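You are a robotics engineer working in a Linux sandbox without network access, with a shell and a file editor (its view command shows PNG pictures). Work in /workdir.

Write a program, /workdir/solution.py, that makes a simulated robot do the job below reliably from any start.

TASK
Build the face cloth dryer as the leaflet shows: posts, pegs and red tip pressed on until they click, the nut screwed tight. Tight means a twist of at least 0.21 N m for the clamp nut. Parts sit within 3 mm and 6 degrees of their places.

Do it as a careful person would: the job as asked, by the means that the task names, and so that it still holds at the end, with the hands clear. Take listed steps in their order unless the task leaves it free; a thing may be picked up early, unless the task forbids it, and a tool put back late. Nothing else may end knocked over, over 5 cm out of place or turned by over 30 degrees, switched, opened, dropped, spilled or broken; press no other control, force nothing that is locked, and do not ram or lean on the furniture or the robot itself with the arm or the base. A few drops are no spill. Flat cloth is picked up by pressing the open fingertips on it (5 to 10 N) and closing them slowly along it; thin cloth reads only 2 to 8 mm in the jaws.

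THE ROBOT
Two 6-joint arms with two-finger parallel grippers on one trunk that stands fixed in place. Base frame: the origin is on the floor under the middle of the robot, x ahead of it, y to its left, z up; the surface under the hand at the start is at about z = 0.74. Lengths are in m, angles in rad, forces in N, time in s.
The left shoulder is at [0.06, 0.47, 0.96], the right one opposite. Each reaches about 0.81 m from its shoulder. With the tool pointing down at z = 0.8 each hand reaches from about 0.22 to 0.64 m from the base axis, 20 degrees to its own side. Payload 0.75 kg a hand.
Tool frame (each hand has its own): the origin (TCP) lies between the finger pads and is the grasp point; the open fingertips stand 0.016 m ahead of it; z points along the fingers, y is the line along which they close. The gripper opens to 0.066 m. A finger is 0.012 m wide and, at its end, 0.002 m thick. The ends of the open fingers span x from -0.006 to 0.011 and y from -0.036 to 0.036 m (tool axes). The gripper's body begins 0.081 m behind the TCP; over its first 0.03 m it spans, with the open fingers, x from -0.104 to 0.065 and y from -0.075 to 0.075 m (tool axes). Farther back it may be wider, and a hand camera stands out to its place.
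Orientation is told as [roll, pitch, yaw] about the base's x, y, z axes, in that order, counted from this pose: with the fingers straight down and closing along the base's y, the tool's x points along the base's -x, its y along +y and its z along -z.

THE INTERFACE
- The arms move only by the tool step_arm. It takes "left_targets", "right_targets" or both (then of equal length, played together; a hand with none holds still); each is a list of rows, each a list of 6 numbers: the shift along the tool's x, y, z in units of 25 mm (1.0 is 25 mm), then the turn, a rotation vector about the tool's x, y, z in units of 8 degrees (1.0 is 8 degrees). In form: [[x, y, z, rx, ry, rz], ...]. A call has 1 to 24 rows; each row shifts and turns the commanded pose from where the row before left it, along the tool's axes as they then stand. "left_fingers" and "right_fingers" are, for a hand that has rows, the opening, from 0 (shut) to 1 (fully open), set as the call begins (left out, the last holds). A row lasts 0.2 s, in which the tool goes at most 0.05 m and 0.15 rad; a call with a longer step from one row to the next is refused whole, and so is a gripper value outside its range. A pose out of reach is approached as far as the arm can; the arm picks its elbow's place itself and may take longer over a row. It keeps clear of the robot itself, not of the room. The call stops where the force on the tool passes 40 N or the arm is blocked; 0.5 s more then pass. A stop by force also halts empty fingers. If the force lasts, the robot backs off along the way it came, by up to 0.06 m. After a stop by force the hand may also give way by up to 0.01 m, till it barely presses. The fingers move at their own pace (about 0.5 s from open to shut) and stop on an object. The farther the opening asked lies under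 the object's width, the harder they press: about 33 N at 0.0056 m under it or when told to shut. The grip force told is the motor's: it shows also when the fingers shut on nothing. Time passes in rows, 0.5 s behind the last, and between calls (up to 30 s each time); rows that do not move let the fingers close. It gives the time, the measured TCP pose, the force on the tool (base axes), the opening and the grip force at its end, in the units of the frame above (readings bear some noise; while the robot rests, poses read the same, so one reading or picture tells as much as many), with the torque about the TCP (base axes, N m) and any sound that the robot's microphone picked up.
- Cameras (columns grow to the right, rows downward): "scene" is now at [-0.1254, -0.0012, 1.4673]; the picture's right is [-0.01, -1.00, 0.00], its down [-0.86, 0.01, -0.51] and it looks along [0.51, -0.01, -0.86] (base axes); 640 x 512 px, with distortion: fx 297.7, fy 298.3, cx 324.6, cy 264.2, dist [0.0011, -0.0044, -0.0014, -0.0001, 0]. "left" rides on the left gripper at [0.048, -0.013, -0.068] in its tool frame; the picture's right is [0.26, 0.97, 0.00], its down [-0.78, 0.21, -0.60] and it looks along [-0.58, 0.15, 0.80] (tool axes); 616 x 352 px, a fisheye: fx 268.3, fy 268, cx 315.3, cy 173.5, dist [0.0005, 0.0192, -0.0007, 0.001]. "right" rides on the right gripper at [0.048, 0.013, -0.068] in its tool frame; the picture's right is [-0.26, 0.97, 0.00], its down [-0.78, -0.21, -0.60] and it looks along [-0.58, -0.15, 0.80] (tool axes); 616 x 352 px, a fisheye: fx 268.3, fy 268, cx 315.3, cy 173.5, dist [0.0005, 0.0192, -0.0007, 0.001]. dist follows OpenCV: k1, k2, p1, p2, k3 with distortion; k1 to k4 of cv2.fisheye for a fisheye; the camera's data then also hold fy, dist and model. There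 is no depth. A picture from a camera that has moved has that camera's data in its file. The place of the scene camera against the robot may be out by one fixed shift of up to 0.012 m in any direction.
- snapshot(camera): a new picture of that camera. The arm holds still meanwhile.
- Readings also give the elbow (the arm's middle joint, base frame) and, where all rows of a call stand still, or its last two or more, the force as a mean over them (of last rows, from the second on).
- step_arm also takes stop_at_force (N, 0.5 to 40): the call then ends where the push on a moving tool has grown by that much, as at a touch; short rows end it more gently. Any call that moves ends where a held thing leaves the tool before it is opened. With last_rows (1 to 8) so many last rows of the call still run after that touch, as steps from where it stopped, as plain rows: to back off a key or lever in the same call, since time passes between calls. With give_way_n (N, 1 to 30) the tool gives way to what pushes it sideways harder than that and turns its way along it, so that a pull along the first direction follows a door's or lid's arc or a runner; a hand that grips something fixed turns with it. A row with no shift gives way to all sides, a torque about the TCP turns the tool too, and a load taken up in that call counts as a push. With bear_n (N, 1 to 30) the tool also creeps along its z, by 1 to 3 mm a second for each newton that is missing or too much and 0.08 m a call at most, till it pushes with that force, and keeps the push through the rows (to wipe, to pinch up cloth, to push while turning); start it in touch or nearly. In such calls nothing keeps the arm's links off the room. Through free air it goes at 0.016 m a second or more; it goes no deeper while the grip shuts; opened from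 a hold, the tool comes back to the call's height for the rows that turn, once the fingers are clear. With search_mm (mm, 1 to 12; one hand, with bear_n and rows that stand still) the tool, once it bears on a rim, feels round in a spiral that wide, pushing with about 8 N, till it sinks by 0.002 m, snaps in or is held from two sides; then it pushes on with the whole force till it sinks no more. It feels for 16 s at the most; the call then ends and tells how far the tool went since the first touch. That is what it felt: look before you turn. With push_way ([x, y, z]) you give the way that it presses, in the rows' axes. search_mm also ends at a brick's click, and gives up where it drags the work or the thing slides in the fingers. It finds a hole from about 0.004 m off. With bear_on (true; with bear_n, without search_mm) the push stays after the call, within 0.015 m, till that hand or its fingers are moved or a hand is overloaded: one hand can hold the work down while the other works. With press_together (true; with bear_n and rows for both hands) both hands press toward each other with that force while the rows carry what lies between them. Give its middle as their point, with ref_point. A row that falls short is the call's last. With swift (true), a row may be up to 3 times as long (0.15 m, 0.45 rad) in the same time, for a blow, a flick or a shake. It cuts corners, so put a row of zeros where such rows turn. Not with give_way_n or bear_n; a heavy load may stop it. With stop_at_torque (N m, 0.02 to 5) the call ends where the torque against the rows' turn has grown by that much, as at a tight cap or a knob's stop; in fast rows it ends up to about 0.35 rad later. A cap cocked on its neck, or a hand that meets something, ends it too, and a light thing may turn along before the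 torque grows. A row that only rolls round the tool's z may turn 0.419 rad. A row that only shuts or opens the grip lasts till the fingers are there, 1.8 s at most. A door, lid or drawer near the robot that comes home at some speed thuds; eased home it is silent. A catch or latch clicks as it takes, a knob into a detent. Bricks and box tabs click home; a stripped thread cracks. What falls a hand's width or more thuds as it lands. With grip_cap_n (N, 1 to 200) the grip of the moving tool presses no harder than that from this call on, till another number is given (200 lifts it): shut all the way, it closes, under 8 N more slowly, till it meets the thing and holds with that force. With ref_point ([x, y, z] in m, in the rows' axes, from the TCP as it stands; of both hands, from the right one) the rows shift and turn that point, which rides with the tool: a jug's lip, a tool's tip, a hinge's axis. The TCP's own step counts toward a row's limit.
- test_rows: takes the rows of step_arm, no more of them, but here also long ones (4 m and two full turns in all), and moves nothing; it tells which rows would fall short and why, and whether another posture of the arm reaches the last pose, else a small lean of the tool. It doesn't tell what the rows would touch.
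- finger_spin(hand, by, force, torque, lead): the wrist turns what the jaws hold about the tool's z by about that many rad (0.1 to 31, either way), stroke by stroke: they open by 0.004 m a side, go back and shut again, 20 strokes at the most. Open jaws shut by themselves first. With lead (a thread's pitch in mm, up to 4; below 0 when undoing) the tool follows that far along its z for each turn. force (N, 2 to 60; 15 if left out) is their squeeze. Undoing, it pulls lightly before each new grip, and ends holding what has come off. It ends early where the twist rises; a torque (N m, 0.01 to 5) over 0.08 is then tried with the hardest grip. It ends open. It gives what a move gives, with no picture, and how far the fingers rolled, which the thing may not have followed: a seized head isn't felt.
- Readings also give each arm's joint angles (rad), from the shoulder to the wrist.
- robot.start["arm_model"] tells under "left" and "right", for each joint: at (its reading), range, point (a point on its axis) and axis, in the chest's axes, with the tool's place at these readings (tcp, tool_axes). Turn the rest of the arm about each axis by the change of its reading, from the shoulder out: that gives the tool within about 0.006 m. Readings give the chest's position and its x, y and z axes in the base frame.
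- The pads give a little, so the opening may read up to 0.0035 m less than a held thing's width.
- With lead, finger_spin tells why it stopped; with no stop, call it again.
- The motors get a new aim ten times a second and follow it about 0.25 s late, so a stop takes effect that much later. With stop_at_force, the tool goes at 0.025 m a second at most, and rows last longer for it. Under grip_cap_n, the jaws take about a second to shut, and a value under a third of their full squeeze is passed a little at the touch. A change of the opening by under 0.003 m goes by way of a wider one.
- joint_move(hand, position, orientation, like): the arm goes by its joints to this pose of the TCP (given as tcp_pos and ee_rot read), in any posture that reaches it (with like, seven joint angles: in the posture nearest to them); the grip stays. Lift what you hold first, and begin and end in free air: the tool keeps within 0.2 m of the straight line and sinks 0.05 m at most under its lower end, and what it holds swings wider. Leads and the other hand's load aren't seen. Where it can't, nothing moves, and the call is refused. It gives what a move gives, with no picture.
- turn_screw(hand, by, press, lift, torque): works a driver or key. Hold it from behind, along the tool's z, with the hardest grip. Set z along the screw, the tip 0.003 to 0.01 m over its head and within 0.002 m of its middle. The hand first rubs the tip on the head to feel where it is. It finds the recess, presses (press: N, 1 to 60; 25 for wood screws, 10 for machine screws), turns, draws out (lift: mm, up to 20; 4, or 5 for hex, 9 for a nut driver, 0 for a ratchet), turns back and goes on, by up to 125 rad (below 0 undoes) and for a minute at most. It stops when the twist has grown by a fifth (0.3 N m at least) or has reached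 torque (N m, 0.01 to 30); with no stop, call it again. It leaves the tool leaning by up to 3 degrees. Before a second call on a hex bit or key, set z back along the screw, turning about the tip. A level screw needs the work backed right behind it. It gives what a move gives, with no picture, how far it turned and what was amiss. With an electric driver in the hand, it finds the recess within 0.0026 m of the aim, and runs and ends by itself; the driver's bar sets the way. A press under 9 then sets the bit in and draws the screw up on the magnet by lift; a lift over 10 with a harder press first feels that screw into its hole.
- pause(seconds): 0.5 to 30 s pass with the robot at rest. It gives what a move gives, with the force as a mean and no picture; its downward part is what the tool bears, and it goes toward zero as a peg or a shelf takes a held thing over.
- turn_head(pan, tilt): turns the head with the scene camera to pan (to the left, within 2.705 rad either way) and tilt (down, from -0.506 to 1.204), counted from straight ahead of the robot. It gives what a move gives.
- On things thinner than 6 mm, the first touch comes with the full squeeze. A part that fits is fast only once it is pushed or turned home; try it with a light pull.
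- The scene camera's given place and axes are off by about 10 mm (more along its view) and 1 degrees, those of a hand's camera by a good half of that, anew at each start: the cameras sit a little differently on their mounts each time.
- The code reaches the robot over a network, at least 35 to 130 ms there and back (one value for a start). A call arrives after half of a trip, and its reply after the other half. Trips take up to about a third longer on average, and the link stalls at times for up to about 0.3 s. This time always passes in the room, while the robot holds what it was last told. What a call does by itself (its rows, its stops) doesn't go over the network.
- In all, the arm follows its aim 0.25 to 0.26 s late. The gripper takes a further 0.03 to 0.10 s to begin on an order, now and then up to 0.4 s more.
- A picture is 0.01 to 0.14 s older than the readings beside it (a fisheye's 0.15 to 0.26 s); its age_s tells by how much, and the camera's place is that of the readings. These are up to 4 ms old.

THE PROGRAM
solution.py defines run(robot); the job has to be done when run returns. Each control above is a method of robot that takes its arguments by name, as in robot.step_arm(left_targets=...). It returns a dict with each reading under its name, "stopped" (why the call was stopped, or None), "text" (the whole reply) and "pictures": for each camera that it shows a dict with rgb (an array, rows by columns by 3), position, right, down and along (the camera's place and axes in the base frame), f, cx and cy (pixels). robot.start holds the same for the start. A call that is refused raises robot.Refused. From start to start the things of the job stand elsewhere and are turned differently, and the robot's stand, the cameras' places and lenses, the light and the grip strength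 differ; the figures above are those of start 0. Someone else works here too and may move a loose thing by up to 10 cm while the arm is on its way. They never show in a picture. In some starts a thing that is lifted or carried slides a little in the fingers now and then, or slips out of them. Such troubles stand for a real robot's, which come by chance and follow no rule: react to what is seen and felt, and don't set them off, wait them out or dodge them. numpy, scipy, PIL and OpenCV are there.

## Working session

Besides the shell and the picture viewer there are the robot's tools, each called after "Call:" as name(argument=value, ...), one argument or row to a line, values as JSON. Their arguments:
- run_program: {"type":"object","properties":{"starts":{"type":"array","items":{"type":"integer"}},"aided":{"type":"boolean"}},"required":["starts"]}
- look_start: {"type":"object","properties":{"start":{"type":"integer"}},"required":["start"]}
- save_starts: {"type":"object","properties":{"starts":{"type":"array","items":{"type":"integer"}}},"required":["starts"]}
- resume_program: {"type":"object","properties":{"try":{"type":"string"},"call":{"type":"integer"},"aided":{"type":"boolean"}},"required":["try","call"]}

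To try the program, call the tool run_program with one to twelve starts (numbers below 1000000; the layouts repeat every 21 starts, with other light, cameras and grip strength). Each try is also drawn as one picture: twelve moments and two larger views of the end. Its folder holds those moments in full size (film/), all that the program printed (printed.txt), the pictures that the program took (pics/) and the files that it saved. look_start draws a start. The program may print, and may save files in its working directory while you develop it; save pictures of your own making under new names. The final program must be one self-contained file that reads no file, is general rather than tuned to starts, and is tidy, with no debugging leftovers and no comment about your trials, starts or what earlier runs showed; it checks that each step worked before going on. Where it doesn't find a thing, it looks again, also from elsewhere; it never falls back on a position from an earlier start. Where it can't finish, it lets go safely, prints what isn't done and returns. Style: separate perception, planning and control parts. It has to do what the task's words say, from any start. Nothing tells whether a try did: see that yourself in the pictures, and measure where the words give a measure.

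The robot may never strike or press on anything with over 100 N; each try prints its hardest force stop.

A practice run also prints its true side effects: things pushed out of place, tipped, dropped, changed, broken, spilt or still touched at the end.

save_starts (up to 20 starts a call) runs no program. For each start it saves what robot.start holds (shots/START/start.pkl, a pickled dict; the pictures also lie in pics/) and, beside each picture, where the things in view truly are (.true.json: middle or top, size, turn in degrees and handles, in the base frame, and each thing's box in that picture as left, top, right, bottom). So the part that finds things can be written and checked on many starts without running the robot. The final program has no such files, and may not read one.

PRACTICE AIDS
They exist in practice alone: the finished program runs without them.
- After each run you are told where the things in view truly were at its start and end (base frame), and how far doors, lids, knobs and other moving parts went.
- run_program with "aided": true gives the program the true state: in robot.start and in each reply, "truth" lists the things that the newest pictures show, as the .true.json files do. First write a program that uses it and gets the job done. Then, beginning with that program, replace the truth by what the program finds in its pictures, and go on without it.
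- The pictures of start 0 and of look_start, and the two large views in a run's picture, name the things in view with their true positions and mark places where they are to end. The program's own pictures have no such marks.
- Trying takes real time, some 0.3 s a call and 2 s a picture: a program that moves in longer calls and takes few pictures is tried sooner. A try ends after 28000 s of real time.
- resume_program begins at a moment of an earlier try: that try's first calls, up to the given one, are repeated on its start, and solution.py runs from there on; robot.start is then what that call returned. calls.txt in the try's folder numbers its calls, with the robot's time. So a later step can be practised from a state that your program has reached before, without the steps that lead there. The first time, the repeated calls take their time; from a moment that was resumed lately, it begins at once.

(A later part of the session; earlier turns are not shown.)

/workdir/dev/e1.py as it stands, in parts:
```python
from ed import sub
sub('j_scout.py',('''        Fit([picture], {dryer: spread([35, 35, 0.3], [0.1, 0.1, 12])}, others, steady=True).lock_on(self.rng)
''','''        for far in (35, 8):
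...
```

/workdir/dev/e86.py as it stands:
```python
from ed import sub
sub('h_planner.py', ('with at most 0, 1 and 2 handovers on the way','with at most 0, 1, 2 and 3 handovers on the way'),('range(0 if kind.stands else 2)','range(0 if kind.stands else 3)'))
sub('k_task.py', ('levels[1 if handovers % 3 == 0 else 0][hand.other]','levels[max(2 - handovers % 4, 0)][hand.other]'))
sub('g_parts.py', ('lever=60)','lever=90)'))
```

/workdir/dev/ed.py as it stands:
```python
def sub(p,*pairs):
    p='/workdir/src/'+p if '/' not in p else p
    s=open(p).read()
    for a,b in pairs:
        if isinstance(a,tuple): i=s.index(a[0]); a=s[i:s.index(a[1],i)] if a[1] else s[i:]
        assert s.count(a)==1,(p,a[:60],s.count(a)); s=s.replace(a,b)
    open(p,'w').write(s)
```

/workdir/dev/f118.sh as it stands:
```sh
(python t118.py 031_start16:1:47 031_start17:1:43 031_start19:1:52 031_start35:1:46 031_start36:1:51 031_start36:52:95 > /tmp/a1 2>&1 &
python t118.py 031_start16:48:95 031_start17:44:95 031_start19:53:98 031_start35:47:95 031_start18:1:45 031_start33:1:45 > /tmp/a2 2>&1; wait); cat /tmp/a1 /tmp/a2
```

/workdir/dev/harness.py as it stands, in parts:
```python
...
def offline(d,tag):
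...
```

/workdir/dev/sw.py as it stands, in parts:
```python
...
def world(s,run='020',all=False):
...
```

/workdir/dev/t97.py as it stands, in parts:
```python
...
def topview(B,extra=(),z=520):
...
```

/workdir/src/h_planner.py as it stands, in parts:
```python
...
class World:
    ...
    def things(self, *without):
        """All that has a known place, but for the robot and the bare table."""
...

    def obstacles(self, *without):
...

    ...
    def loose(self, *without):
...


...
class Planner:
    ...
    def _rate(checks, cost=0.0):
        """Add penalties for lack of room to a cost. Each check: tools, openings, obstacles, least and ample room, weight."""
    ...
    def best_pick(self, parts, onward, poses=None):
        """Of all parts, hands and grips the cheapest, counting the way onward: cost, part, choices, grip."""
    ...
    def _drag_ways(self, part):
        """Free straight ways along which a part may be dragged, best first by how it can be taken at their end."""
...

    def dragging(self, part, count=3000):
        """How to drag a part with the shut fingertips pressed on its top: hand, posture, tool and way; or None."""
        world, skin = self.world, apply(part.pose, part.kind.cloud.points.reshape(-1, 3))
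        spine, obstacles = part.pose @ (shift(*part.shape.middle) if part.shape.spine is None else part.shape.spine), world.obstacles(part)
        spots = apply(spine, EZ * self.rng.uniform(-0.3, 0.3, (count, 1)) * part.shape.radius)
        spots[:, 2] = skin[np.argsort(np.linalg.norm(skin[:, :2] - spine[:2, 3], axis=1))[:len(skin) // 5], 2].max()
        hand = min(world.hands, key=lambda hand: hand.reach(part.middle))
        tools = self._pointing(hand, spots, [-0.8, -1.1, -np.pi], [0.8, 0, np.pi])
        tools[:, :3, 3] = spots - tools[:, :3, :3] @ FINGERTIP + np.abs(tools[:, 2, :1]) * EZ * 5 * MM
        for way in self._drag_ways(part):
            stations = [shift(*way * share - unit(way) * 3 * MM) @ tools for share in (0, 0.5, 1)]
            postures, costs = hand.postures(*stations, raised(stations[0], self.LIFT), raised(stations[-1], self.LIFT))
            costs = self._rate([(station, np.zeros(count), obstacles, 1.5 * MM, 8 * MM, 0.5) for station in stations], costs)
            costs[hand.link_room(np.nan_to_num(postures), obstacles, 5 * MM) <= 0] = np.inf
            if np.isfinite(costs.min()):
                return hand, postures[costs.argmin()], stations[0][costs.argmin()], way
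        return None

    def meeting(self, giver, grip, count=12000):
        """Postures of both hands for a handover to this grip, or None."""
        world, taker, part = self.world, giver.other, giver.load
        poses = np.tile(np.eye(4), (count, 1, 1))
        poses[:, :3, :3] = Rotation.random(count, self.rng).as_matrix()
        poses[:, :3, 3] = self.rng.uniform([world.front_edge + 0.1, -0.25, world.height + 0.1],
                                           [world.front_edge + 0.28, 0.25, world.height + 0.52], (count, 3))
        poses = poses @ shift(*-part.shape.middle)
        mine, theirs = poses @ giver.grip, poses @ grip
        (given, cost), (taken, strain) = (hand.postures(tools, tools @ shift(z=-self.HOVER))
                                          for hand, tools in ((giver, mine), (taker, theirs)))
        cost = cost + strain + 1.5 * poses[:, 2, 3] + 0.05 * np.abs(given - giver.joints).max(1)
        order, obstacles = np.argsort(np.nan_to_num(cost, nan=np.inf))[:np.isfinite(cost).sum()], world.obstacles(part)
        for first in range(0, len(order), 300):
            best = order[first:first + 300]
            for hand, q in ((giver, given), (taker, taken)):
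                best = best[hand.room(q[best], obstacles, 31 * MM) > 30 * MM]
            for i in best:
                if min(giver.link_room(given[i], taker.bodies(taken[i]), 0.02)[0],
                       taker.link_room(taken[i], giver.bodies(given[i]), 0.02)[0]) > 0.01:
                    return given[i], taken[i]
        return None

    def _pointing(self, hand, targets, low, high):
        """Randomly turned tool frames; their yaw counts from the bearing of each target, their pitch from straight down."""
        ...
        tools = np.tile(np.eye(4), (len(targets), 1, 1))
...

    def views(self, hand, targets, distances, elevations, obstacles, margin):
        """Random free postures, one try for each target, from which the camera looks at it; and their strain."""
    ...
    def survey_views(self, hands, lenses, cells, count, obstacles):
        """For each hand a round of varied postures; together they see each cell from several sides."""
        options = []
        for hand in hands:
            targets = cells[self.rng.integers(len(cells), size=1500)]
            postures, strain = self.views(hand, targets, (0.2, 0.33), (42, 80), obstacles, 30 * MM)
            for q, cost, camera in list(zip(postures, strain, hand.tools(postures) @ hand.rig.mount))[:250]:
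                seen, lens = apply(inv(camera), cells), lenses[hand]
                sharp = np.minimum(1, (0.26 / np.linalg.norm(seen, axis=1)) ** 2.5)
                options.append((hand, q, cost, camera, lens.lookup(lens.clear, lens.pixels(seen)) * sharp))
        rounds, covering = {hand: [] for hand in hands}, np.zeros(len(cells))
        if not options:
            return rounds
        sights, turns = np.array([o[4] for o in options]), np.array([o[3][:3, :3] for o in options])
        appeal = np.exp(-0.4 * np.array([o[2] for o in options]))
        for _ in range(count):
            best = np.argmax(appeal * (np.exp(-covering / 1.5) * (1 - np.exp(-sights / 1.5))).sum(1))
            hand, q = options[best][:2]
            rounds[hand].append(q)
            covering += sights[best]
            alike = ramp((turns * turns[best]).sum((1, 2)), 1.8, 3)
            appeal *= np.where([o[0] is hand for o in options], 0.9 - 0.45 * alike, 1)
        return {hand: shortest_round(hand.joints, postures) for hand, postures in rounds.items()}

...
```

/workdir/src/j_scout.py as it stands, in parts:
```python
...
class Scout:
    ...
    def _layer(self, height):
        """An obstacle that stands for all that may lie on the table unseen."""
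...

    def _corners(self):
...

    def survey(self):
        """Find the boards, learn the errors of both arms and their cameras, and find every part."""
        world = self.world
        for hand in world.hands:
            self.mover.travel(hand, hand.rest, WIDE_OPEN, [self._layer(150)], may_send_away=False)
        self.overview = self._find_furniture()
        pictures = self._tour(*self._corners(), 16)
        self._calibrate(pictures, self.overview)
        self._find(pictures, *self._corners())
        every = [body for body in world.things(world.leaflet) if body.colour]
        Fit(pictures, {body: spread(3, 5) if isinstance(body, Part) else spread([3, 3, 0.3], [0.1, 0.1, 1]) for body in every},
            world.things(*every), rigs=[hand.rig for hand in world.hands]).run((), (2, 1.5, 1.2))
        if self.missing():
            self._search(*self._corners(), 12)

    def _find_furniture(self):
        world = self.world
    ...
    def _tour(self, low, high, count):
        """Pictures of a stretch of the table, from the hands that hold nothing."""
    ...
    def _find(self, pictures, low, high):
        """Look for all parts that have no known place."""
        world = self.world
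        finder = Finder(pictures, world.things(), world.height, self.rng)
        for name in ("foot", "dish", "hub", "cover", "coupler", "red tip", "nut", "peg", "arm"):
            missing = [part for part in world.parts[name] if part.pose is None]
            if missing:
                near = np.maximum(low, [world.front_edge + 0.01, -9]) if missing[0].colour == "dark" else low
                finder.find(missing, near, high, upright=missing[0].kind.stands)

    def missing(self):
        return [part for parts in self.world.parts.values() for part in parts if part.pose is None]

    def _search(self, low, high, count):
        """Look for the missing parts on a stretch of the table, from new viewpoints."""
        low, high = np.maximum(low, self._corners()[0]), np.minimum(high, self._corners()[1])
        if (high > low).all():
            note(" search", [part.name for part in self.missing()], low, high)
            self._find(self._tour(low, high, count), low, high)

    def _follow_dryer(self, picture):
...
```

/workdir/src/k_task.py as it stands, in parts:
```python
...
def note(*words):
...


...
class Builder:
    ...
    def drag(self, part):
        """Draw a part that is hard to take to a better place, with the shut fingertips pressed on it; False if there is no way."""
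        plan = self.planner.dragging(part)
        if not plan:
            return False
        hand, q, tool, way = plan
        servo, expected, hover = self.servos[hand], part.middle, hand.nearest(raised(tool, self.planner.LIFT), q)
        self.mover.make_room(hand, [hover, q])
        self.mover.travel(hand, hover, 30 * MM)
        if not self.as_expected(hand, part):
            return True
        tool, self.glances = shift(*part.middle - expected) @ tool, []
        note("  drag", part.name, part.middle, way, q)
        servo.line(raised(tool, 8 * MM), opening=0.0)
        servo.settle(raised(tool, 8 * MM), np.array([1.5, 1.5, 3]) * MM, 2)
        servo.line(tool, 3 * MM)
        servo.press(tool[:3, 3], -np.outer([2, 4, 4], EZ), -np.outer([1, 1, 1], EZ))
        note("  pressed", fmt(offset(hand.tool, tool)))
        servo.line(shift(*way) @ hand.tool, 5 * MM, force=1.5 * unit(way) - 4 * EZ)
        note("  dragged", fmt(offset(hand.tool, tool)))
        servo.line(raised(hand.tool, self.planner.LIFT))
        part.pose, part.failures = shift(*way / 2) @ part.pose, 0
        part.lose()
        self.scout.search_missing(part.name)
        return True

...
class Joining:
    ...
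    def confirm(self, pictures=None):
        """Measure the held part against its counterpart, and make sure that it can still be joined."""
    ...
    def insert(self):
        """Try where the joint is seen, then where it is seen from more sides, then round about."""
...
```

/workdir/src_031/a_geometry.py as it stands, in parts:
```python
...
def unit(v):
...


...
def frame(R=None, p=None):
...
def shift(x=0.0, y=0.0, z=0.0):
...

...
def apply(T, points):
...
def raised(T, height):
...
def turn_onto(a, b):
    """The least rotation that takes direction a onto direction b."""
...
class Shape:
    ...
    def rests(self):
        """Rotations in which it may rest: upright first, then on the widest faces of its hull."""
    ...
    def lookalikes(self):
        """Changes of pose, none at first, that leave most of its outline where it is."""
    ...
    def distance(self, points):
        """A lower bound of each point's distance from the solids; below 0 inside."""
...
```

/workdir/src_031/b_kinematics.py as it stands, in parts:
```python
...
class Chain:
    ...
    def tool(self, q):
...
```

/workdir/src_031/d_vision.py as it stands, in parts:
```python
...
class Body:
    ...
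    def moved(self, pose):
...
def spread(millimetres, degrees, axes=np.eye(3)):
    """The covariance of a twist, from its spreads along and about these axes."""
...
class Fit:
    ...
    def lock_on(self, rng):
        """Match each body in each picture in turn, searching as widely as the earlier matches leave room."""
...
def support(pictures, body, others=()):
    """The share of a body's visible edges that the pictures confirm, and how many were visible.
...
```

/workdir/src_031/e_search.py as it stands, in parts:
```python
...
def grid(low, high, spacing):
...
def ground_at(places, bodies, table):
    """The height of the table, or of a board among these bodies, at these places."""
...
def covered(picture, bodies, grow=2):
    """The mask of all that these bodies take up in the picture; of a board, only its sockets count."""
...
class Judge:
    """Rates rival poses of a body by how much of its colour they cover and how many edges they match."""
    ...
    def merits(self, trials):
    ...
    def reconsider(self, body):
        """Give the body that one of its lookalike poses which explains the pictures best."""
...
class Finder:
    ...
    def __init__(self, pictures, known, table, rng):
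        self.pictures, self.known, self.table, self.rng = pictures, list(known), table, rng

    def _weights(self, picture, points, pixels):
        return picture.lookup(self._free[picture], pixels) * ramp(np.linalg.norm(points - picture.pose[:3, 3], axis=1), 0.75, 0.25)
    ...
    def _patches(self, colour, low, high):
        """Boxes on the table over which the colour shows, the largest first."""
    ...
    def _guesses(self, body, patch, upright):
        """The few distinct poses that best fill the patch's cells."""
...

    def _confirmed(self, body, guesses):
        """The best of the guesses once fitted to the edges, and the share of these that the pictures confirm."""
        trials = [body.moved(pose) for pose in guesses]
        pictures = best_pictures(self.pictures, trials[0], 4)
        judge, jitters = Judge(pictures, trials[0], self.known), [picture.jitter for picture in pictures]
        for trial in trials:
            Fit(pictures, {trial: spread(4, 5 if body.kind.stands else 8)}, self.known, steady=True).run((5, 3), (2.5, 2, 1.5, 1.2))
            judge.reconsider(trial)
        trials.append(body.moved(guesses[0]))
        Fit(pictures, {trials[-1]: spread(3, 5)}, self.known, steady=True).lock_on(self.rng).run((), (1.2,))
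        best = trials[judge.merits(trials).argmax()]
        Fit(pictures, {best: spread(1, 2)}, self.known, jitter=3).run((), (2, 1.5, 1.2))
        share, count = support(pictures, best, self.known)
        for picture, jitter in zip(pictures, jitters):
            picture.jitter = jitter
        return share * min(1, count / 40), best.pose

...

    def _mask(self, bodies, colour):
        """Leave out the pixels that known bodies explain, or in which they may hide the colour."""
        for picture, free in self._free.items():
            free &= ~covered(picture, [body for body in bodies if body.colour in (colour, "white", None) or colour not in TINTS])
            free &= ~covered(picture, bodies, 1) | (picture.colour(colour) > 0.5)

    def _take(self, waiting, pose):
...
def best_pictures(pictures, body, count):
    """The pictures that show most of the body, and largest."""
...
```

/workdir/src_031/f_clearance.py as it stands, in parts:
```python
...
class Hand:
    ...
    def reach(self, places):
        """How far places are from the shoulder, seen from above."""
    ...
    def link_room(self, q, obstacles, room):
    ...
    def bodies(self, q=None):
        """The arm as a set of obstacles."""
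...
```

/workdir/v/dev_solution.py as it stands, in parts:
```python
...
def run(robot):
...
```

```bash
cd /workdir/dev; python - <<'E'
from ed import sub
sub('e_search.py',
(('    def _confirmed(self, body, guesses):','    def _mask(self, bodies, colour):'),
'''    def _rested(self, body, pose):
        """The pose tipped into the nearest of the body's rests."""
        down = min((pose[:3, :3] @ -R[2] for R in body.shape.rests), key=lambda way: way[2])
        middle = apply(pose, body.shape.middle)
        return frame(turn_onto(down, -EZ), middle) @ shift(*-middle) @ pose

    def _confirmed(self, body, guesses):
        """The best of the guesses once fitted to the edges, and the share of these that the pictures confirm."""
        trials = [body.moved(pose) for pose in guesses]
        pictures = best_pictures(self.pictures, trials[0], 4)
        judge, jitters = Judge(pictures, trials[0], self.known), [picture.jitter for picture in pictures]
        for trial in trials:
            Fit(pictures, {trial: spread(4, 5 if body.kind.stands else 8)}, self.known, steady=True).run((5, 3), (2.5, 2, 1.5, 1.2))
            judge.reconsider(trial)
        trials.append(body.moved(guesses[0]))
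        Fit(pictures, {trials[-1]: spread(3, 5)}, self.known, steady=True).lock_on(self.rng).run((), (1.2,))
        best = trials[judge.merits(trials).argmax()]
        rested, results = self._rested(body, best.pose), []
        rivals = [self._rested(body, rested @ change) for change in body.shape.lookalikes[::2]] if body.shape.spine is not None else []
        for pose in [best.pose] + rivals:
            best.pose = pose
            Fit(pictures, {best: spread(2, 3)}, self.known, jitter=4).run((4, 3) if results else (), (2.5, 2, 1.5, 1.2))
            share, count = support(pictures, best, self.known)
            results.append((share * min(1, count / 40), best.pose))
            for picture, jitter in zip(pictures, jitters):
                picture.jitter = jitter
            if results[0][0] > self.CERTAIN:
                break
        return max(results, key=lambda result: result[0])

    def find(self, bodies, low, high, upright=False):
        """Give poses to as many of these like bodies as show between two corners, and note where else their colour shows."""
        waiting, weak, colour = list(bodies), [], bodies[0].colour
        self._free = {picture: picture.clear & ~covered(picture, picture.other_hands) for picture in self.pictures}
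        self._mask(self.known, colour)
        patches = self._patches(colour, low, high)
        while waiting and (patches or weak):
            body = waiting[0]
            if patches:
                patch = patches.pop(0)
                guesses = self._guesses(body, patch, upright) if len(patch) * (4 * MM) ** 2 > 0.25 * body.shape.least_shadow else []
                share, pose = self._confirmed(body, guesses) if guesses else (0, None)
                if share < self.CERTAIN:
                    weak = sorted(weak + [(share, pose, patch)] * bool(guesses), key=lambda trial: trial[0])
                    continue
            else:
                share, pose, patch = weak.pop()
                if share < self.LIKELY:
                    self.hints.append((body.name, apply(pose, body.shape.middle)))
                    continue
            self._take(waiting, pose)
            rest = patch[body.shape.distance(apply(inv(pose), np.c_[patch[:, :2], np.full(len(patch), body.middle[2])])) > 6 * MM]
            if len(rest) > 4:
                patches.insert(0, rest)

'''),
("""        self.pictures, self.known, self.table, self.rng = pictures, list(known), table, rng
""","""        self.pictures, self.known, self.table, self.rng = pictures, list(known), table, rng
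        self.hints = []
"""))
E
time bash f118.sh
```

```text
031_start16:1:47 16 16s p0.74 p0.74 p0.68 p0.65 p0.77 p0.67 a0.86 a0.80 a0.79 a0.88 a0.85 a0.73 MISSING []
031_start17:1:43 16 19s p0.43(5mm 122) p0.52 p0.52 p0.47(8mm 16) p0.34(13mm 172) p0.60 a0.67 a0.76 a0.67 a0.72 a0.70 a0.64 MISSING ['peg', 'peg', 'peg']
031_start19:1:52 16 18s p0.69 p0.69 p0.71 p0.70 p0.66 p0.40(4mm 66) a0.78 a0.80 a0.22(79mm 174) a0.73 a0.79 a0.80 a0.68 MISSING ['peg']
031_start35:1:46 16 20s p0.62 p0.63 p0.71 p0.65 p0.61 p0.62(52mm 19) a0.70 a0.64 a0.70 a0.67 a0.76 a0.69 MISSING []
031_start36:1:51 16 19s p0.58 p0.68 p0.65 p0.61 p0.70 p0.60 a0.67 a0.57 a0.71 a0.77 a0.79 a0.79 MISSING []
031_start36:52:95 13 21s p0.60 p0.58 p0.54 p0.61 p0.73 p0.57 a0.68 a0.71 a0.58 a0.74 a0.74 a0.44(4mm 174) MISSING ['arm']
031_start16:48:95 15 17s p0.77 p0.72 p0.76 p0.76 p0.80 p0.78 a0.87 a0.81 a0.80 a0.91 a0.83 a0.83 MISSING []
031_start17:44:95 16 18s p0.62 p0.55 p0.63 p0.67 p0.62 p0.57 a0.69 a0.85 a0.74 a0.76 a0.67 a0.76 MISSING []
031_start19:53:98 14 19s p0.57 p0.69 p0.72 p0.64 p0.63 p0.60 a0.70 a0.82 a0.65 a0.51(3mm 30) a0.77 a0.58(3mm 180) MISSING []
031_start35:47:95 14 22s p0.51(5mm 17) p0.62 p0.66 p0.27(125mm 146) p0.46(1mm 17) p0.55 p0.60(52mm 19) a0.73 a0.57 a0.59 a0.43(11mm 174) a0.78 a0.74 MISSING ['arm', 'peg']
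031_start18:1:45 16 18s p0.81 p0.80 p0.65 p0.72 p0.73 p0.72 a0.87 a0.87 a0.76 a0.87 a0.85 a0.75 MISSING []
031_start33:1:45 16 17s p0.79 p0.83 p0.78 p0.84 p0.82 p0.80 a0.89 a0.93 a0.78 a0.85 a0.64 a0.90 MISSING []
real	2m2.240s
user	3m57.486s
sys	0m4.483s
```

```bash
cd /workdir/dev; python - <<'E'
from ed import sub
sub('h_planner.py',
("""        options = []
        for hand in hands:
            targets = cells[self.rng.integers(len(cells), size=1500)]
            postures, strain = self.views(hand, targets, (0.2, 0.33), (42, 80), obstacles, 30 * MM)
""","""        options, near = [], min(0.1 + np.ptp(cells, axis=0).max() / 2, 0.26)
        for hand in hands:
            targets = cells[self.rng.integers(len(cells), size=1500)]
            postures, strain = self.views(hand, targets, (0.77 * near, 1.27 * near), (42, 80), obstacles, 30 * MM)
"""),
("(0.26 / np.linalg.norm(seen, axis=1)) ** 2.5","(near / np.linalg.norm(seen, axis=1)) ** 2.5"))
sub('j_scout.py',
("""        self._find(pictures, *self._corners())
        every =""","""        self._find(pictures, *self._corners())
        every ="""),
("""        if self.missing():
            self._search(*self._corners(), 12)

""","""        self._look_closer(self._find(pictures, *self._corners()))
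        if self.missing():
            self._search(*self._corners(), 12)

"""),
('''        """Look for all parts that have no known place."""''','''        """Look for all parts that have no known place; tell the names and places of what shows but is not made out."""'''),
("""                finder.find(missing, near, high, upright=missing[0].kind.stands)
""","""                finder.find(missing, near, high, upright=missing[0].kind.stands)
        return finder.hints

    def _look_closer(self, hints):
        for name, place in hints[:5]:
            if any(part.name == name for part in self.missing()):
                note(" closer", name, place)
                self._find(self._tour(place[:2] - 0.06, place[:2] + 0.06, 5), place[:2] - 0.09, place[:2] + 0.09)
"""),
("""            self._find(self._tour(low, high, count), low, high)
""","""            self._look_closer(self._find(self._tour(low, high, count), low, high))
"""))
E
cat > t119.py <<'E'
from t116 import *
B=offline('/workdir/runs/031_start36','survey'); W=B.world
for place in ([0.378,-0.254],[0.75,-0.54],[0.35,0.3]):
    low,high=np.array(place)-0.06,np.array(place)+0.06
    cells = grid([*low, W.height], [*high, W.height], 0.01).reshape(-1, 3)
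    for h,qs in B.planner.survey_views(W.hands,B.scout.lenses,cells,5,W.obstacles()+[B.scout._layer(55)]).items():
        print(h.name,[np.round((h.rig.tool(q)@h.rig.mount)[:3,3]-[*place,0.74],2).tolist() for q in qs])
E
python t119.py; grep -n "not where it was seen" -B8 /workdir/runs/031_start16/notes.txt | cut -c1-170 | head -80
```

```text
left []
right [[-0.1, 0.04, 0.19], [0.03, 0.07, 0.18], [0.03, -0.05, 0.19], [-0.0, -0.08, 0.18], [0.05, -0.05, 0.19]]
left []
right []
left [[-0.11, -0.03, 0.19], [-0.02, 0.01, 0.2], [-0.01, 0.09, 0.18], [-0.01, 0.09, 0.18], [0.02, -0.11, 0.19]]
right []
138-[393 700s 111c]   fits [0.8  0.72] [0.81 0.7 ]
139-[393 700s 111c]   moved [0.1 0.  0.3 0.2 0.  0.1]
140-[393 700s 111c]   joint [0.8  0.72] [ 0.3  0.2 -0.2 -0.  -0.   0.1] astray [ 0.2  0.3  0.9 -0.2  0.3  0.1]
141-[393 700s 111c]   RESULT hub clicks 0 [ 0.2  0.3  0.9 -0.2  0.3  0.1]
142-[393 700s 111c] CHECK hub1
143-[393 700s 115c]  pick arm 0.72 right [[1.4, 0.32], [1.4, 0.32], [1.4, 0.32], [1.4, 0.32]]
144-[397 712s 115c]   look arm 0.56 [ 2.6  1.1  2.   2.6  0.1 -2.5]
145-[397 712s 115c] CHECK trouble397
146:[397 712s 115c] !! trying again: the arm is not where it was seen
--
349-[792 1381s 171c]   joint [0.78 0.75] [-0.   0.2  0.6  0.5 -0.3  1.1] astray [ 0.4 -0.7  0.2 -3.1  2.3  0.1]
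350-[792 1381s 171c]   RESULT arm clicks 0 [ 0.4 -0.7  0.2 -3.1  2.3  0.1]
351-[792 1381s 171c] CHECK arm5
352-[792 1381s 172c]  pick arm 4.65 right [[inf, 0.38], [1.6, 0.38], [1.6, 0.38], [1.6, 0.38]]
353-[796 1390s 172c]   look arm 0.90 [ -3.6   5.7  -0.1 -17.4 -92.4  14.6]
354-[796 1390s 172c]  pick arm 2.84 right [[inf, 0.38], [1.6, 0.38], [1.6, 0.38], [1.6, 0.38]]
355-[798 1394s 173c]   look arm 0.26 [-2.5 -2.3  0.4  0.4  0.1  0.1]
356-[798 1394s 173c] CHECK trouble798
357:[798 1394s 173c] !! trying again: the arm is not where it was seen
358-[804 1406s 173c]  board board 0.0009215629190032493 (np.float64(0.973978958860842), 486) (np.float64(0.9767700710445045), 486)
359-[804 1406s 173c]  board rack 0.003937160833376863 (np.float64(0.7612267140708582), 1298) (np.float64(0.6547885375004291), 1313)
360-[804 1406s 173c]  search ['arm'] [ 0.55  -0.573] [ 0.787 -0.293]
361-[816 1432s 175c]  pick arm 4.46 right [[inf, 0.38], [1.6, 0.38], [1.6, 0.38], [1.6, 0.38]]
362-[818 1437s 175c]   look arm 0.92 [ -5.1   5.3   6.  -11.1 -92.8   9.6]
363-[818 1437s 175c]  pick arm 2.71 right [[inf, 0.38], [1.6, 0.38], [1.6, 0.38], [1.6, 0.38]]
364-[820 1441s 175c]   look arm 0.37 [-4.9 -2.8  2.8  4.8  0.7  0.6]
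365-[820 1441s 175c] CHECK trouble820
366:[820 1441s 175c] !! trying again: the arm is not where it was seen
--
584-[1237 2088s 217c]   fits [0.8  0.62] [0.81 0.78]
585-[1237 2088s 217c]   moved [-0.9 -0.8  2.1  0.9 -1.1 -0.2]
586-[1237 2088s 217c]   joint [0.81 0.78] [ 0.4 -1.  -0.6  0.4  0.9 -0.2] astray [-0.1  0.2  0.3 -0.8 -1.   0.3]
587-[1237 2088s 217c]   RESULT peg clicks 1 [-0.1  0.2  0.3 -0.8 -1.   0.3]
588-[1237 2088s 217c] CHECK peg2
589-[1237 2088s 218c]  pick peg 2.22 right [[3.04, 0.23], [1.15, 0.23], [1.15, 0.23], [1.15, 0.23]]
590-[1240 2096s 218c]   look peg 0.57 [ 0.9  0.9 -0.3  0.5  1.1 -0.3]
591-[1240 2096s 218c] CHECK trouble1240
592:[1240 2096s 218c] !! trying again: the peg is not where it was seen
```

```bash
cd /workdir/dev; python - <<'E'
from ed import sub
sub('h_planner.py',("(0.77 * near, 1.27 * near)","(0.77 * near, 0.33)"))
E
python t119.py; sed -n 367,380p /workdir/runs/031_start16/notes.txt | cut -c1-150; python fv.py 031_start16 397 796 798 818 820 1240 z=290 c=4
```

```text
left [[-0.08, 0.15, 0.2]]
right [[-0.08, 0.02, 0.19], [0.06, 0.02, 0.19], [0.01, -0.06, 0.19], [0.08, 0.01, 0.19]]
left []
right [[-0.13, -0.05, 0.2], [-0.06, -0.05, 0.22], [-0.14, -0.0, 0.18], [-0.1, 0.09, 0.22], [-0.01, -0.02, 0.2]]
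left [[-0.08, 0.02, 0.18], [0.03, 0.0, 0.2], [0.0, -0.0, 0.21], [-0.07, -0.08, 0.17], [0.0, -0.11, 0.16]]
right []
[822 1446s 176c]  board board 0.0009183254426853305 (np.float64(0.9770088546738582), 486) (np.float64(0.9767423111064278), 486)
[822 1446s 176c]  board rack 0.004019119232708979 (np.float64(0.7644759393937397), 1298) (np.float64(0.6580391103251526), 1313)
[822 1446s 176c]  search ['arm'] [ 0.55  -0.574] [ 0.787 -0.294]
[834 1473s 178c]  pick arm 4.48 right [[inf, 0.38], [1.6, 0.38], [1.6, 0.38], [1.6, 0.38]]
[836 1478s 178c]   look arm 0.88 [-0.5 -0.1 -0.2  0.6  1.8  0. ]
[842 1486s 178c]   grip arm right miss [ 0.4  1.8 -2. ] width 9.5/11.5
[843 1487s 178c]   direct inf handover 2.55
[848 1498s 178c]   meet arm 0.63 [ 0.3 -1.4 -1.5  2.8 -3.5  3.7]
[852 1504s 178c]   grip arm left miss [1.1 0.2 0.2] width 9.0/8.6
[854 1507s 178c]   direct inf handover 1.60
[859 1519s 179c]   meet arm 0.57 [-1.2 -1.2  0.7  0.2  1.5  2.7]
[863 1525s 179c]   grip arm right miss [ 0.5  1.  -0.7] width 8.9/8.6
[865 1528s 179c]   direct 0.15 handover inf
[873 1540s 180c]   fits [0.74 0.79] [0.78 0.79]
```

View /workdir/v/a.png

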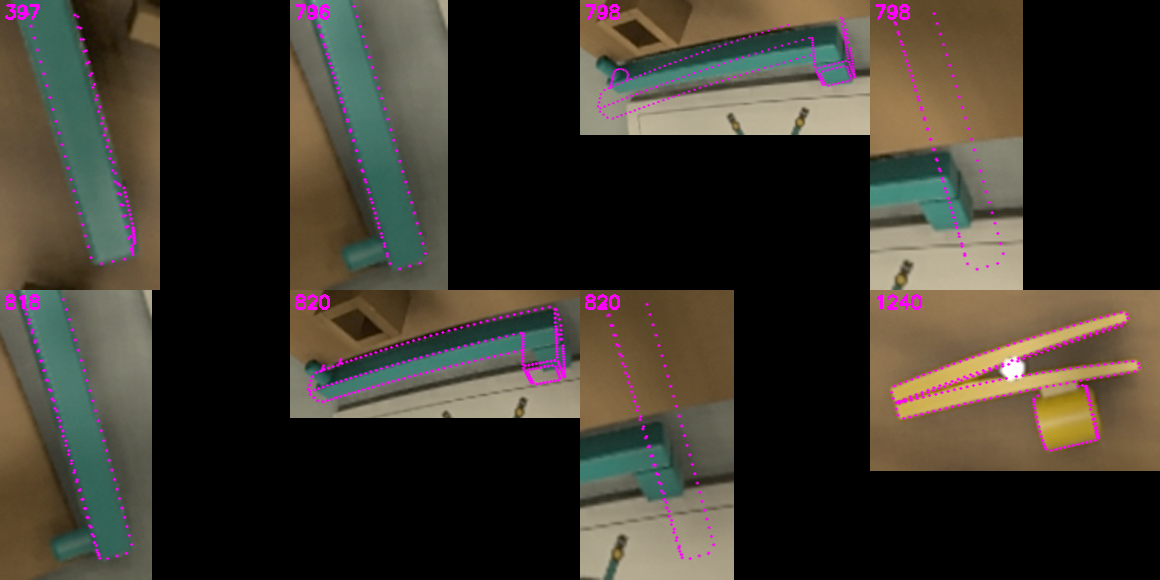

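```bash
cd /workdir/dev; ls ../v/ck_w* | tr '\n' ' '; cat > t120.py <<'E'
from harness import *
core.note=lambda *a:None
srcs=[('/workdir/v',os.path.basename(f)[3:-4]) for f in sorted(glob.glob('/workdir/v/ck_w*.pkl'))]+[(d,'survey') for d in sorted(glob.glob('/workdir/runs/0[23][0-9]_*')) if os.path.exists(d+'/ck_survey.pkl') and d.split('/')[-1][:3]>='029']
for d,t in srcs:
    B=offline(d,t); W=B.world; out=[]
    for p in W.loose():
        r=min(h.reach(p.middle) for h in W.hands)
        if r>0.64:
            anyhow={h:np.zeros(len(p.kind.grips)) for h in W.hands}
            c=B.planner.best_pick([p],anyhow)[0]
            if c>1.5: out.append('%s r%.3f c%.1f %s'%(p.name,r,c,np.round(p.middle[:2],3)))
    print(d.split('/')[-1],t,*out,sep=' | ',flush=True)
E
python t120.py; grep -h "drag" /workdir/runs/031_start33/notes.txt | cut -c1-170 | head -30
```

```text
../v/ck_w1.pkl ../v/ck_w10.pkl ../v/ck_w11.pkl ../v/ck_w12.pkl ../v/ck_w2.pkl ../v/ck_w3.pkl ../v/ck_w4.pkl ../v/ck_w5.pkl ../v/ck_w6.pkl ../v/ck_w7.pkl ../v/ck_w8.pkl ../v/ck_w9.pkl v | w1 | arm r0.724 c2.2 [0.686 0.105]
v | w10 | arm r0.710 cinf [ 0.726 -0.224]
v | w11
v | w12 | hub r0.733 cinf [0.712 0.136] | peg r0.693 cinf [ 0.749 -0.548]
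v | w2
v | w3
v | w4
v | w5
v | w6
v | w7
v | w8 | arm r0.698 c4.2 [ 0.642 -0.084] | peg r0.643 c2.9 [ 0.637 -0.188]
v | w9
029_start10 | survey | arm r0.710 cinf [ 0.726 -0.223]
029_start12 | survey | hub r0.734 cinf [0.713 0.136] | peg r0.692 cinf [ 0.748 -0.547]
029_start13 | survey | hub r0.748 cinf [0.67  0.036]
029_start14 | survey
031_start16 | survey | peg r0.673 c1.8 [ 0.673 -0.192]
031_start17 | survey | peg r0.691 c1.7 [ 0.648 -0.108]
031_start18 | survey
031_start19 | survey | peg r0.679 c2.2 [ 0.724 -0.331]
031_start22 | survey | arm r0.724 c2.2 [0.686 0.106]
031_start33 | survey | hub r0.733 cinf [0.712 0.136] | peg r0.692 cinf [ 0.748 -0.546]
031_start34 | survey | hub r0.746 cinf [0.67 0.04]
031_start35 | survey
031_start36 | survey | arm r0.660 c2.0 [ 0.678 -0.238]
[48 120s 42c]   drag hub [0.713 0.137 0.766] [-0.09  0.    0.  ] [-0.546  1.128  0.876  1.1    0.446 -1.471]
[53 129s 42c]   dragged [-88.5  -1.9  -1.9   1.2   0.3  -1. ]
[190 364s 69c]   drag peg [ 0.748 -0.547  0.745] [-0.03  0.    0.  ] [-0.112  1.041  0.996  0.08   0.41  -0.48 ]
[196 372s 69c]   dragged [-37.8  -1.6 -10.9   0.1   1.1   0.5]
[214 412s 72c]   drag peg [ 0.753 -0.547  0.745] [-0.039 -0.039  0.   ] [-0.083  1.058  0.961 -0.008  0.427  0.086]
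[218 419s 72c]   dragged [-46.9 -44.3 -10.9   0.4   1.1  -0.2]
[236 456s 76c]   drag peg [ 0.756 -0.548  0.745] [-0.039 -0.039  0.   ] [-0.098  1.053  0.988 -0.037  0.37   0.235]
[241 464s 76c]   dragged [-45.7 -38.5 -10.8   0.4   1.6   0.3]
[258 502s 79c]   drag peg [ 0.764 -0.549  0.744] [-0.055  0.     0.   ] [-0.101  1.079  0.946 -0.036  0.357  0.136]
[264 511s 79c]   dragged [-61.7  -1.4 -10.    0.1   1.4   0.1]
[281 548s 82c]   drag peg [ 0.768 -0.549  0.744] [-0.055  0.     0.   ] [-0.095  1.094  0.917 -0.024  0.373  0.594]
[287 557s 82c]   dragged [-62.5  -0.   -9.6   0.4   1.4  -0.3]
[387 712s 100c]   drag peg [ 0.772 -0.549  0.745] [-0.055  0.     0.   ] [-0.095  1.111  0.884 -0.005  0.382 -0.174]
[393 722s 100c]   dragged [-61.6   1.7 -10.6   0.3   1.    0.7]
[414 767s 103c]   drag peg [ 0.775 -0.549  0.744] [-0.055  0.     0.   ] [-0.097  1.117  0.883 -0.007  0.356  0.234]
[419 775s 103c]   dragged [-59.5  -0.6 -10.   -0.    0.5   0.3]
[439 820s 106c]   drag peg [ 0.782 -0.549  0.746] [-0.055  0.     0.   ] [-0.102  1.148  0.822 -0.024  0.387 -0.466]
[444 828s 106c]   dragged [-60.9   0.7 -11.6   0.1   1.2   0.3]
[461 862s 109c]   drag peg [ 0.783 -0.549  0.745] [-0.055  0.     0.   ] [-0.086  1.137  0.854 -0.056  0.338 -0.235]
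[466 870s 109c]   dragged [-60.    0.7 -10.7  -0.2   1.2   0.4]
[485 920s 112c]   drag peg [ 0.786 -0.549  0.745] [-0.055  0.     0.   ] [-0.11   1.15   0.843  0.052  0.313  0.056]
[489 927s 112c]   dragged [-63.3   1.2 -10.6   0.2   0.6   0.6]
[1535 2582s 288c]   drag peg [ 0.79  -0.548  0.744] [-0.09  0.    0.  ] [-0.107  1.166  0.828 -0.028  0.281 -0.692]
[1540 2593s 288c]   dragged [-95.3   0.2  -9.2  -0.2   1.    0.4]
[1562 2638s 290c]   drag peg [ 0.796 -0.548  0.744] [-0.09  0.    0.  ] [-0.093  1.147  0.935  0.113  0.079  0.331]
[1567 2648s 290c]   dragged [-42.6  -3.2  -8.2   0.1   3.4  -1. ]
[1586 2685s 293c]   drag peg [ 0.796 -0.548  0.745] [-0.09  0.    0.  ] [-0.093  1.159  0.888  0.021  0.153  0.218]
[1593 2698s 293c]   dragged [-97.2  -1.3 -10.2   0.5   2.8   0. ]
[1618 2743s 297c]   drag peg [ 0.801 -0.548  0.745] [-0.09  0.    0.  ] [-0.092  1.175  0.888 -0.272  0.082  0.079]
[1625 2756s 297c]   dragged [-96.6  -1.2 -10.5   0.1   0.9  -0.2]
```

```bash
cd /workdir/dev; sed -n '/^class Kind/,$p' ../src/g_parts.py; grep -n "def gripper_room" -A22 ../src/f_clearance.py; grep -n "def ground_at" -A12 ../src/*.py; cat t98.py
```

```text
class Kind:
    """A sort of part. It meets its counterpart at `entry` over its seat and is clear of it at `clear`."""

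    GAP = 4.5 * MM

    def __init__(self, shape, colour, grasps, entry=0.0, clear=None, clicks=False, stands=True, spare=20, slack=2.5):
        self.shape, self.colour, self.clicks, self.stands = shape, colour, clicks, stands
        self.entry, self.clear = entry * MM, (clear or entry) * MM
        self.lift, self.slack = self.clear + spare * MM, slack * MM
        self.cloud = Cloud(np.vstack(shape.skins(max(2.5 * MM, shape.radius / 14))), 0.0)
        poses, widths, weakness, flaws = (np.array(column) for column in zip(*grasps))
        fits = self._fits(poses, widths)
        self.grips, self.widths, self.weakness, self.flaws = poses[fits], widths[fits], weakness[fits], flaws[fits]
        self.partners = {}

    def _fits(self, poses, widths):
        """Whether the fingers can come round the part to each pose and close to that width."""
        itself = [Body("", self.shape, pose=np.eye(4))]
        fits = gripper_room(poses, widths + 2 * MM, itself) > -0.5 * MM
        for back in (0, 0.012, 0.03):
            fits[fits] = gripper_room(poses[fits] @ shift(z=-back), widths[fits] + 2 * self.GAP, itself) > 2 * MM
        return fits

    @cached_property
    def approaches(self):
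        """The ways to take the part from the table: tool frames, widths, costs and the grips that they end in.

        Beside the grips themselves, the fingers may straddle a bar askew: it swings into line as they close.
        """
        ways = [(self.grips, self.widths, self.weakness, np.arange(len(self.grips)))]
        if self.shape.spine is not None:
            tips, steep = apply_each(self.grips, FINGERTIP), np.abs(self.grips[:, 1, 2])
            on_spine = apply(inv(self.shape.spine), tips)
            across = np.abs(self.grips[:, :3, 1] @ self.shape.spine[:3, 2]) < 0.1
            plain = (np.linalg.norm(on_spine[:, :2], axis=1) < 2 * MM) & across & (steep > 0.55) & (steep < 0.9)
            for angle in np.array([-52, -40, -25, 25, 40, 52]) * DEG:
                left = np.flatnonzero(plain)
                for width in np.arange(16, 57, 4) * MM:
                    poses = np.array([shift(*tips[i]) @ frame(ry(angle), ry(angle) @ -tips[i]) @ self.grips[i] for i in left]).reshape(-1, 4, 4)
                    fits = self._fits(poses, np.full(len(left), width))
                    ways.append((poses[fits], np.full(fits.sum(), width), self.weakness[left[fits]] + 0.5 + abs(angle), left[fits]))
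                    left = left[~fits]
        return [np.concatenate(column) for column in zip(*ways)]

    def flaw_of(self, grip):
        """The flaw of the listed grip that is most like this one."""
        grips = (self.shape.copies[:, None] @ self.grips).reshape(-1, 4, 4)
        apart = np.linalg.norm(apply_each(grips, FINGERTIP) - apply(grip, FINGERTIP), axis=1) / 0.03
        return self.flaws[np.argmin(apart + np.linalg.norm(grips[:, :3, :3] - grip[:3, :3], axis=(1, 2))) % len(self.grips)]


class Part(Body):
    def __init__(self, name, kind):
        super().__init__(name, kind.shape, kind.colour)
        self.kind = kind
        self.parent = self.seat = self.last_seen = self.fault = None
        self.failures = self.doubts = self.setbacks = 0

    def lose(self):
        self.last_seen, self.pose, self.parent = self.middle, None, None


def make_parts():
    """The parts by name."""
    kinds = {
        "foot": Kind(foot_shape(), "dark", round_pinch(24, 29.2, (8,), 4)),
        "dish": Kind(dish_shape(), "teal", round_pinch(13, 39.5, (2, 4, 5.2)), 24),
        "short post": Kind(short_post_shape(), None, post_grasps((50, 75, 100)), 22, clicks=True, stands=False),
        "coupler": Kind(coupler_shape(), "teal", round_pinch(22, 26.8, (7,), 4), 16, clicks=True),
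        "threaded post": Kind(threaded_post_shape(), None, post_grasps((40, 62, 84)), 16, clicks=True, stands=False),
        "hub": Kind(hub_shape(), "white", round_pinch(29, 28, (3, 6), 4), 34.4, 70.4),
        "arm": Kind(arm_shape(), "teal", arm_grasps(), 15.9, stands=False),
        "cover": Kind(cover_shape(), "white", round_pinch(10, 36.4, (2.5, 5)), 30.1, 39.4, slack=4),
        "nut": Kind(nut_shape(), "dark", nut_grasps(), 23.4, spare=13),
        "red tip": Kind(tip_shape(), "red", round_pinch(9, 17, (2, 5)), 8.6, clicks=True),
        "peg": Kind(peg_shape(), "yellow", peg_grasps(), 10.9, clicks=True, stands=False),
    }
    return {name: [Part(name, kind) for _ in range(6 if name in ("arm", "peg") else 1)] for name, kind in kinds.items()}


# The leaflet's steps: each part, the part that it goes on, and its seats there.
STEPS = [
    ("dish", "foot", [shift(z=12 * MM)]),
    ("short post", "foot", [shift(z=14 * MM)]),
    ("coupler", "short post", [shift(z=117 * MM)]),
    ("threaded post", "coupler", [shift(z=22 * MM)]),
    ("hub", "threaded post", [shift(z=91.6 * MM)]),
    ("arm", "hub", [frame(rz(k * np.pi / 3)) @ shift(28.3 * MM, 0, 20 * MM) for k in range(6)]),
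    ("cover", "threaded post", [shift(z=122.6 * MM)]),
    ("nut", "threaded post", [shift(z=138.6 * MM)]),
    ("red tip", "threaded post", [shift(z=153.6 * MM)]),
    ("peg", "arm", [shift(94.4 * MM, 0, 9.7 * MM)]),
]
58:def gripper_room(tools, openings, obstacles, most=10 * MM):
59-    """How near the obstacles come to a gripper at each of these tool frames."""
60-    aside = np.tile(np.eye(4), (len(tools), 1, 1))
61-    room = PALM_CLOUD.room(tools, obstacles, most)
62-    for side in (1, -1):
63-        aside[:, 1, 1], aside[:, 1, 3] = side, side * np.asarray(openings) / 2
64-        room = FINGER_CLOUD.room(tools @ aside, obstacles, room)
65-    return room
66-
67-
68-def gripper_bodies(tool, opening):
69-    return [Body("palm", PALM, pose=tool)] + [Body("finger", FINGER, pose=tool @ side) for side in finger_frames(opening)]
70-
71-
72-class Hand:
73-    """One arm as the planner knows it. Its joint angles are always those that would be read."""
74-
75-    SWEEP = np.array([0.55, 0.55, 0.42, 0.18, 0.22, 0.1])
76-
77-    def __init__(self, name, rig):
78-        self.name, self.rig = name, rig
79-        self.shoulder = rig.chain.shoulder
80-        self.rest = np.array([0.0, -0.75, 1.9, 0.0, 1.3, 0.0])
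../src/e_search.py:16:def ground_at(places, bodies, table):
../src/e_search.py-17-    """The height of the table, or of a board among these bodies, at these places."""
../src/e_search.py-18-    ground = np.full(places.shape[:-1], table)
../src/e_search.py-19-    for board in (body for body in bodies if body.colour == "wood"):
../src/e_search.py-20-        local = apply(inv(board.pose), places)[..., :2]
../src/e_search.py-21-        ground[((local > board.shape.low[:2] + 2 * MM) & (local < board.shape.high[:2] - 2 * MM)).all(-1)] = board.pose[2, 3]
../src/e_search.py-22-    return ground
../src/e_search.py-23-
../src/e_search.py-24-
../src/e_search.py-25-def balance_white(rig, pictures, table):
../src/e_search.py-26-    """Set the rig's white to the shade of the bare table."""
../src/e_search.py-27-    points = grid([0.3, -0.55, table], [0.8, 0.55, table], 8 * MM).reshape(-1, 3)
../src/e_search.py-28-    shades = []
from t97 import *
def probe(B,part):
    t=time.time(); r=B.planner.dragging(part)
    if r is None: print(part.name,part.middle,'none',B.planner._drag_ways(part)); return topview(B)
    h,q,T,way=r; anyhow={h:np.zeros(len(part.kind.grips)) for h in B.world.hands}
    print(part.name,part.middle,h.name,q,'z',T[:3,2],'x',T[:3,0],'way',way,'pick after %.2f'%B.planner.best_pick([part],anyhow,[shift(*way)@part.pose])[0],'%.1fs'%(time.time()-t))
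    return topview(B,[part.moved(shift(*way)@part.pose)])
ims=[]
for s,name,at in ((1,'arm',(.686,.105)),(10,'arm',(.73,-.22)),(12,'peg',(.75,-.55)),(10,'dish',(0,0))):
    B=offline('/workdir/v','w%d'%s); ims.append(probe(B,min([p for p in B.world.parts[name] if p.pose is not None],key=lambda p:np.linalg.norm(p.middle[:2]-at))))
mosaic(ims,2,'/workdir/v/a.png')
```

```bash
cd /workdir/dev; python - <<'E'
from ed import sub
sub('h_planner.py',
(('    def dragging(self, part, count=3000):','    def meeting(self'),
'''    def _drag_spots(self, part, way, behind, count):
        """Random places for the fingertips to begin a drag: on the ground behind the part, or on its top."""
        skin = apply(part.pose, part.kind.cloud.points.reshape(-1, 3))
        spine = part.pose @ (shift(*part.shape.middle) if part.shape.spine is None else part.shape.spine)
        if behind:
            spots = part.middle - unit(way) * self.rng.uniform(0.3, 1.3, (count, 1)) * part.shape.radius
            spots[:, 2] = ground_at(spots, self.world.things(), self.world.height) + 3.5 * MM
        else:
            spots = apply(spine, EZ * self.rng.uniform(-0.3, 0.3, (count, 1)) * part.shape.radius)
            spots -= unit(way) * (6 if part.kind.raked else 3) * MM
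            spots[:, 2] = skin[np.argsort(np.linalg.norm(skin[:, :2] - spine[:2, 3], axis=1))[:len(skin) // 5], 2].max()
        return spots

    def dragging(self, part, count=3000):
        """How to drag a part with the shut fingertips: hand, posture, tool and way; or None."""
        hand, obstacles = min(self.world.hands, key=lambda hand: hand.reach(part.middle)), self.world.obstacles(part)
        shut = np.zeros(count)
        for behind, way in product([True] * part.kind.raked + [False], self._drag_ways(part)):
            spots = self._drag_spots(part, way, behind, count)
            tools = self._pointing(hand, spots, [-0.8, -1.1, -np.pi], [0.8, 0, np.pi])
            tools[:, :3, 3] = spots - tools[:, :3, :3] @ FINGERTIP + np.abs(tools[:, 2, :1]) * EZ * 5 * MM
            stations = [shift(*way * share) @ tools for share in (0, 0.5, 1)]
            postures, costs = hand.postures(*stations, raised(tools, self.LIFT), raised(stations[-1], self.LIFT))
            costs = costs + behind * (30 * np.linalg.norm(spots - part.middle, axis=1) + 0.5 * np.abs(tools[:, :3, 0] @ unit(way)))
            checks = [(station, shut, obstacles, 1.5 * MM, 8 * MM, 0.5) for station in stations]
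            costs = self._rate(checks + behind * [(tools, shut, [part], 0.5 * MM, 3 * MM, 0.3)], costs)
            costs[hand.link_room(np.nan_to_num(postures), obstacles, 5 * MM) <= 0] = np.inf
            if np.isfinite(costs.min()):
                return hand, postures[costs.argmin()], tools[costs.argmin()], way
        return None

'''))
sub('g_parts.py',
('''    """A sort of part. It meets its counterpart at `entry` over its seat and is clear of it at `clear`."""
''','''    """A sort of part. It meets its counterpart at `entry` over its seat and is clear of it at `clear`.

    One that is `raked` has no top to press on, and is dragged from behind.
    """
'''),
("stands=True, spare=20, slack=2.5):\n        self.shape, self.colour, self.clicks, self.stands = shape, colour, clicks, stands",
 "stands=True, raked=False, spare=20, slack=2.5):\n        self.shape, self.colour, self.clicks, self.stands, self.raked = shape, colour, clicks, stands, raked"),
("10.9, clicks=True, stands=False)","10.9, clicks=True, stands=False, raked=True)"))
sub('k_task.py',('''"""Draw a part that is hard to take to a better place, with the shut fingertips pressed on it; False if there is no way."""''',
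'''"""Draw a part that is hard to take to a better place, with the shut fingertips; False if there is no way."""'''))
E
cat > t98.py <<'E'
from t97 import *
def probe(B,part):
    t=time.time(); r=B.planner.dragging(part)
    if r is None: print(part.name,part.middle,'none',B.planner._drag_ways(part)); return topview(B)
    h,q,T,way=r; anyhow={h:np.zeros(len(part.kind.grips)) for h in B.world.hands}
    print(part.name,part.middle,part.pose[:3,2],h.name,q,'z',T[:3,2],'x',T[:3,0],'tip',apply(T,FINGERTIP)-part.middle,'way',way,'pick after %.2f'%B.planner.best_pick([part],anyhow,[shift(*way)@part.pose])[0],'%.1fs'%(time.time()-t))
for d,t,name,at in (('v','w1','arm',(.686,.105)),('v','w10','arm',(.73,-.22)),('v','w12','hub',(.75,-.55)),('v','w12','peg',(.75,-.55)),('v','w8','peg',(.637,-.188)),('runs/031_start19','survey','peg',(.724,-.331)),('runs/031_start17','survey','peg',(.648,-.108)),('runs/031_start16','survey','peg',(.673,-.192))):
    B=offline('/workdir/'+d,t); probe(B,min([p for p in B.world.parts[name] if p.pose is not None],key=lambda p:np.linalg.norm(p.middle[:2]-at)))
E
python t98.py
```

```text
arm [0.686 0.105 0.746] [-0.985 -0.171 -0.031] left [-0.498  1.145  0.812 -0.168  0.479  0.07 ] z [ 0.534 -0.395 -0.748] x [-0.725  0.241 -0.645] tip [-0.004  0.01   0.008] way [-0.023  0.087  0.   ] pick after 1.13 1.1s
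arm [ 0.726 -0.224  0.745] [-0.868 -0.497 -0.016] right [ 0.415  1.1    0.91  -0.283  0.417  0.074] z [ 0.643  0.165 -0.748] x [-0.645 -0.41  -0.645] tip [-0.008  0.008  0.008] way [-0.027  0.048  0.   ] pick after 1.21 0.8s
hub [0.712 0.136 0.767] [-0.004  0.002  1.   ] left [-0.543  1.119  0.892  1.138  0.424 -1.107] z [ 0.838 -0.133 -0.529] x [-0.446  0.39  -0.806] tip [0.003 0.    0.022] way [-0.09  0.    0.  ] pick after 0.12 0.6s
peg [ 0.749 -0.548  0.745] [0.179 0.984 0.002] right [-0.145  1.178  0.798  0.39   0.38  -0.33 ] z [ 0.71   0.035 -0.704] x [-0.698  0.174 -0.695] tip [0.032 0.    0.002] way [-0.055  0.     0.   ] pick after 1.66 0.8s
peg [ 0.637 -0.188  0.747] [ 0.999 -0.045  0.028] right [ 0.473  1.069  0.861  0.013  0.893 -1.237] z [ 0.265  0.184 -0.947] x [ 0.086 -0.982 -0.166] tip [-0.008  0.008 -0.003] way [ 0.021 -0.021  0.   ] pick after 1.55 1.5s
peg [ 0.724 -0.331  0.756] [-0.227  0.974 -0.011] right [ 0.146  0.993  1.09   0.664  0.64  -1.283] z [ 0.453  0.41  -0.792] x [-0.387 -0.71  -0.589] tip [-0.028  0.028 -0.002] way [ 0.021 -0.021  0.   ] pick after 2.68 1.6s
peg [ 0.648 -0.108  0.749] [0.004 1.    0.004] right [ 0.714  1.172  0.841 -0.789  0.479  1.452] z [ 0.709  0.179 -0.682] x [-0.702  0.268 -0.659] tip [ 0.     0.044 -0.002] way [-0.   -0.09  0.  ] pick after 1.57 1.9s
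peg [ 0.673 -0.192  0.747] [-0.727  0.686 -0.   ] right [ 0.464  1.159  0.794 -0.542  0.664  0.486] z [ 0.638 -0.024 -0.77 ] x [-0.694 -0.452 -0.561] tip [ 0.036 -0.021 -0.001] way [-0.078  0.045  0.   ] pick after 0.82 1.0s
```

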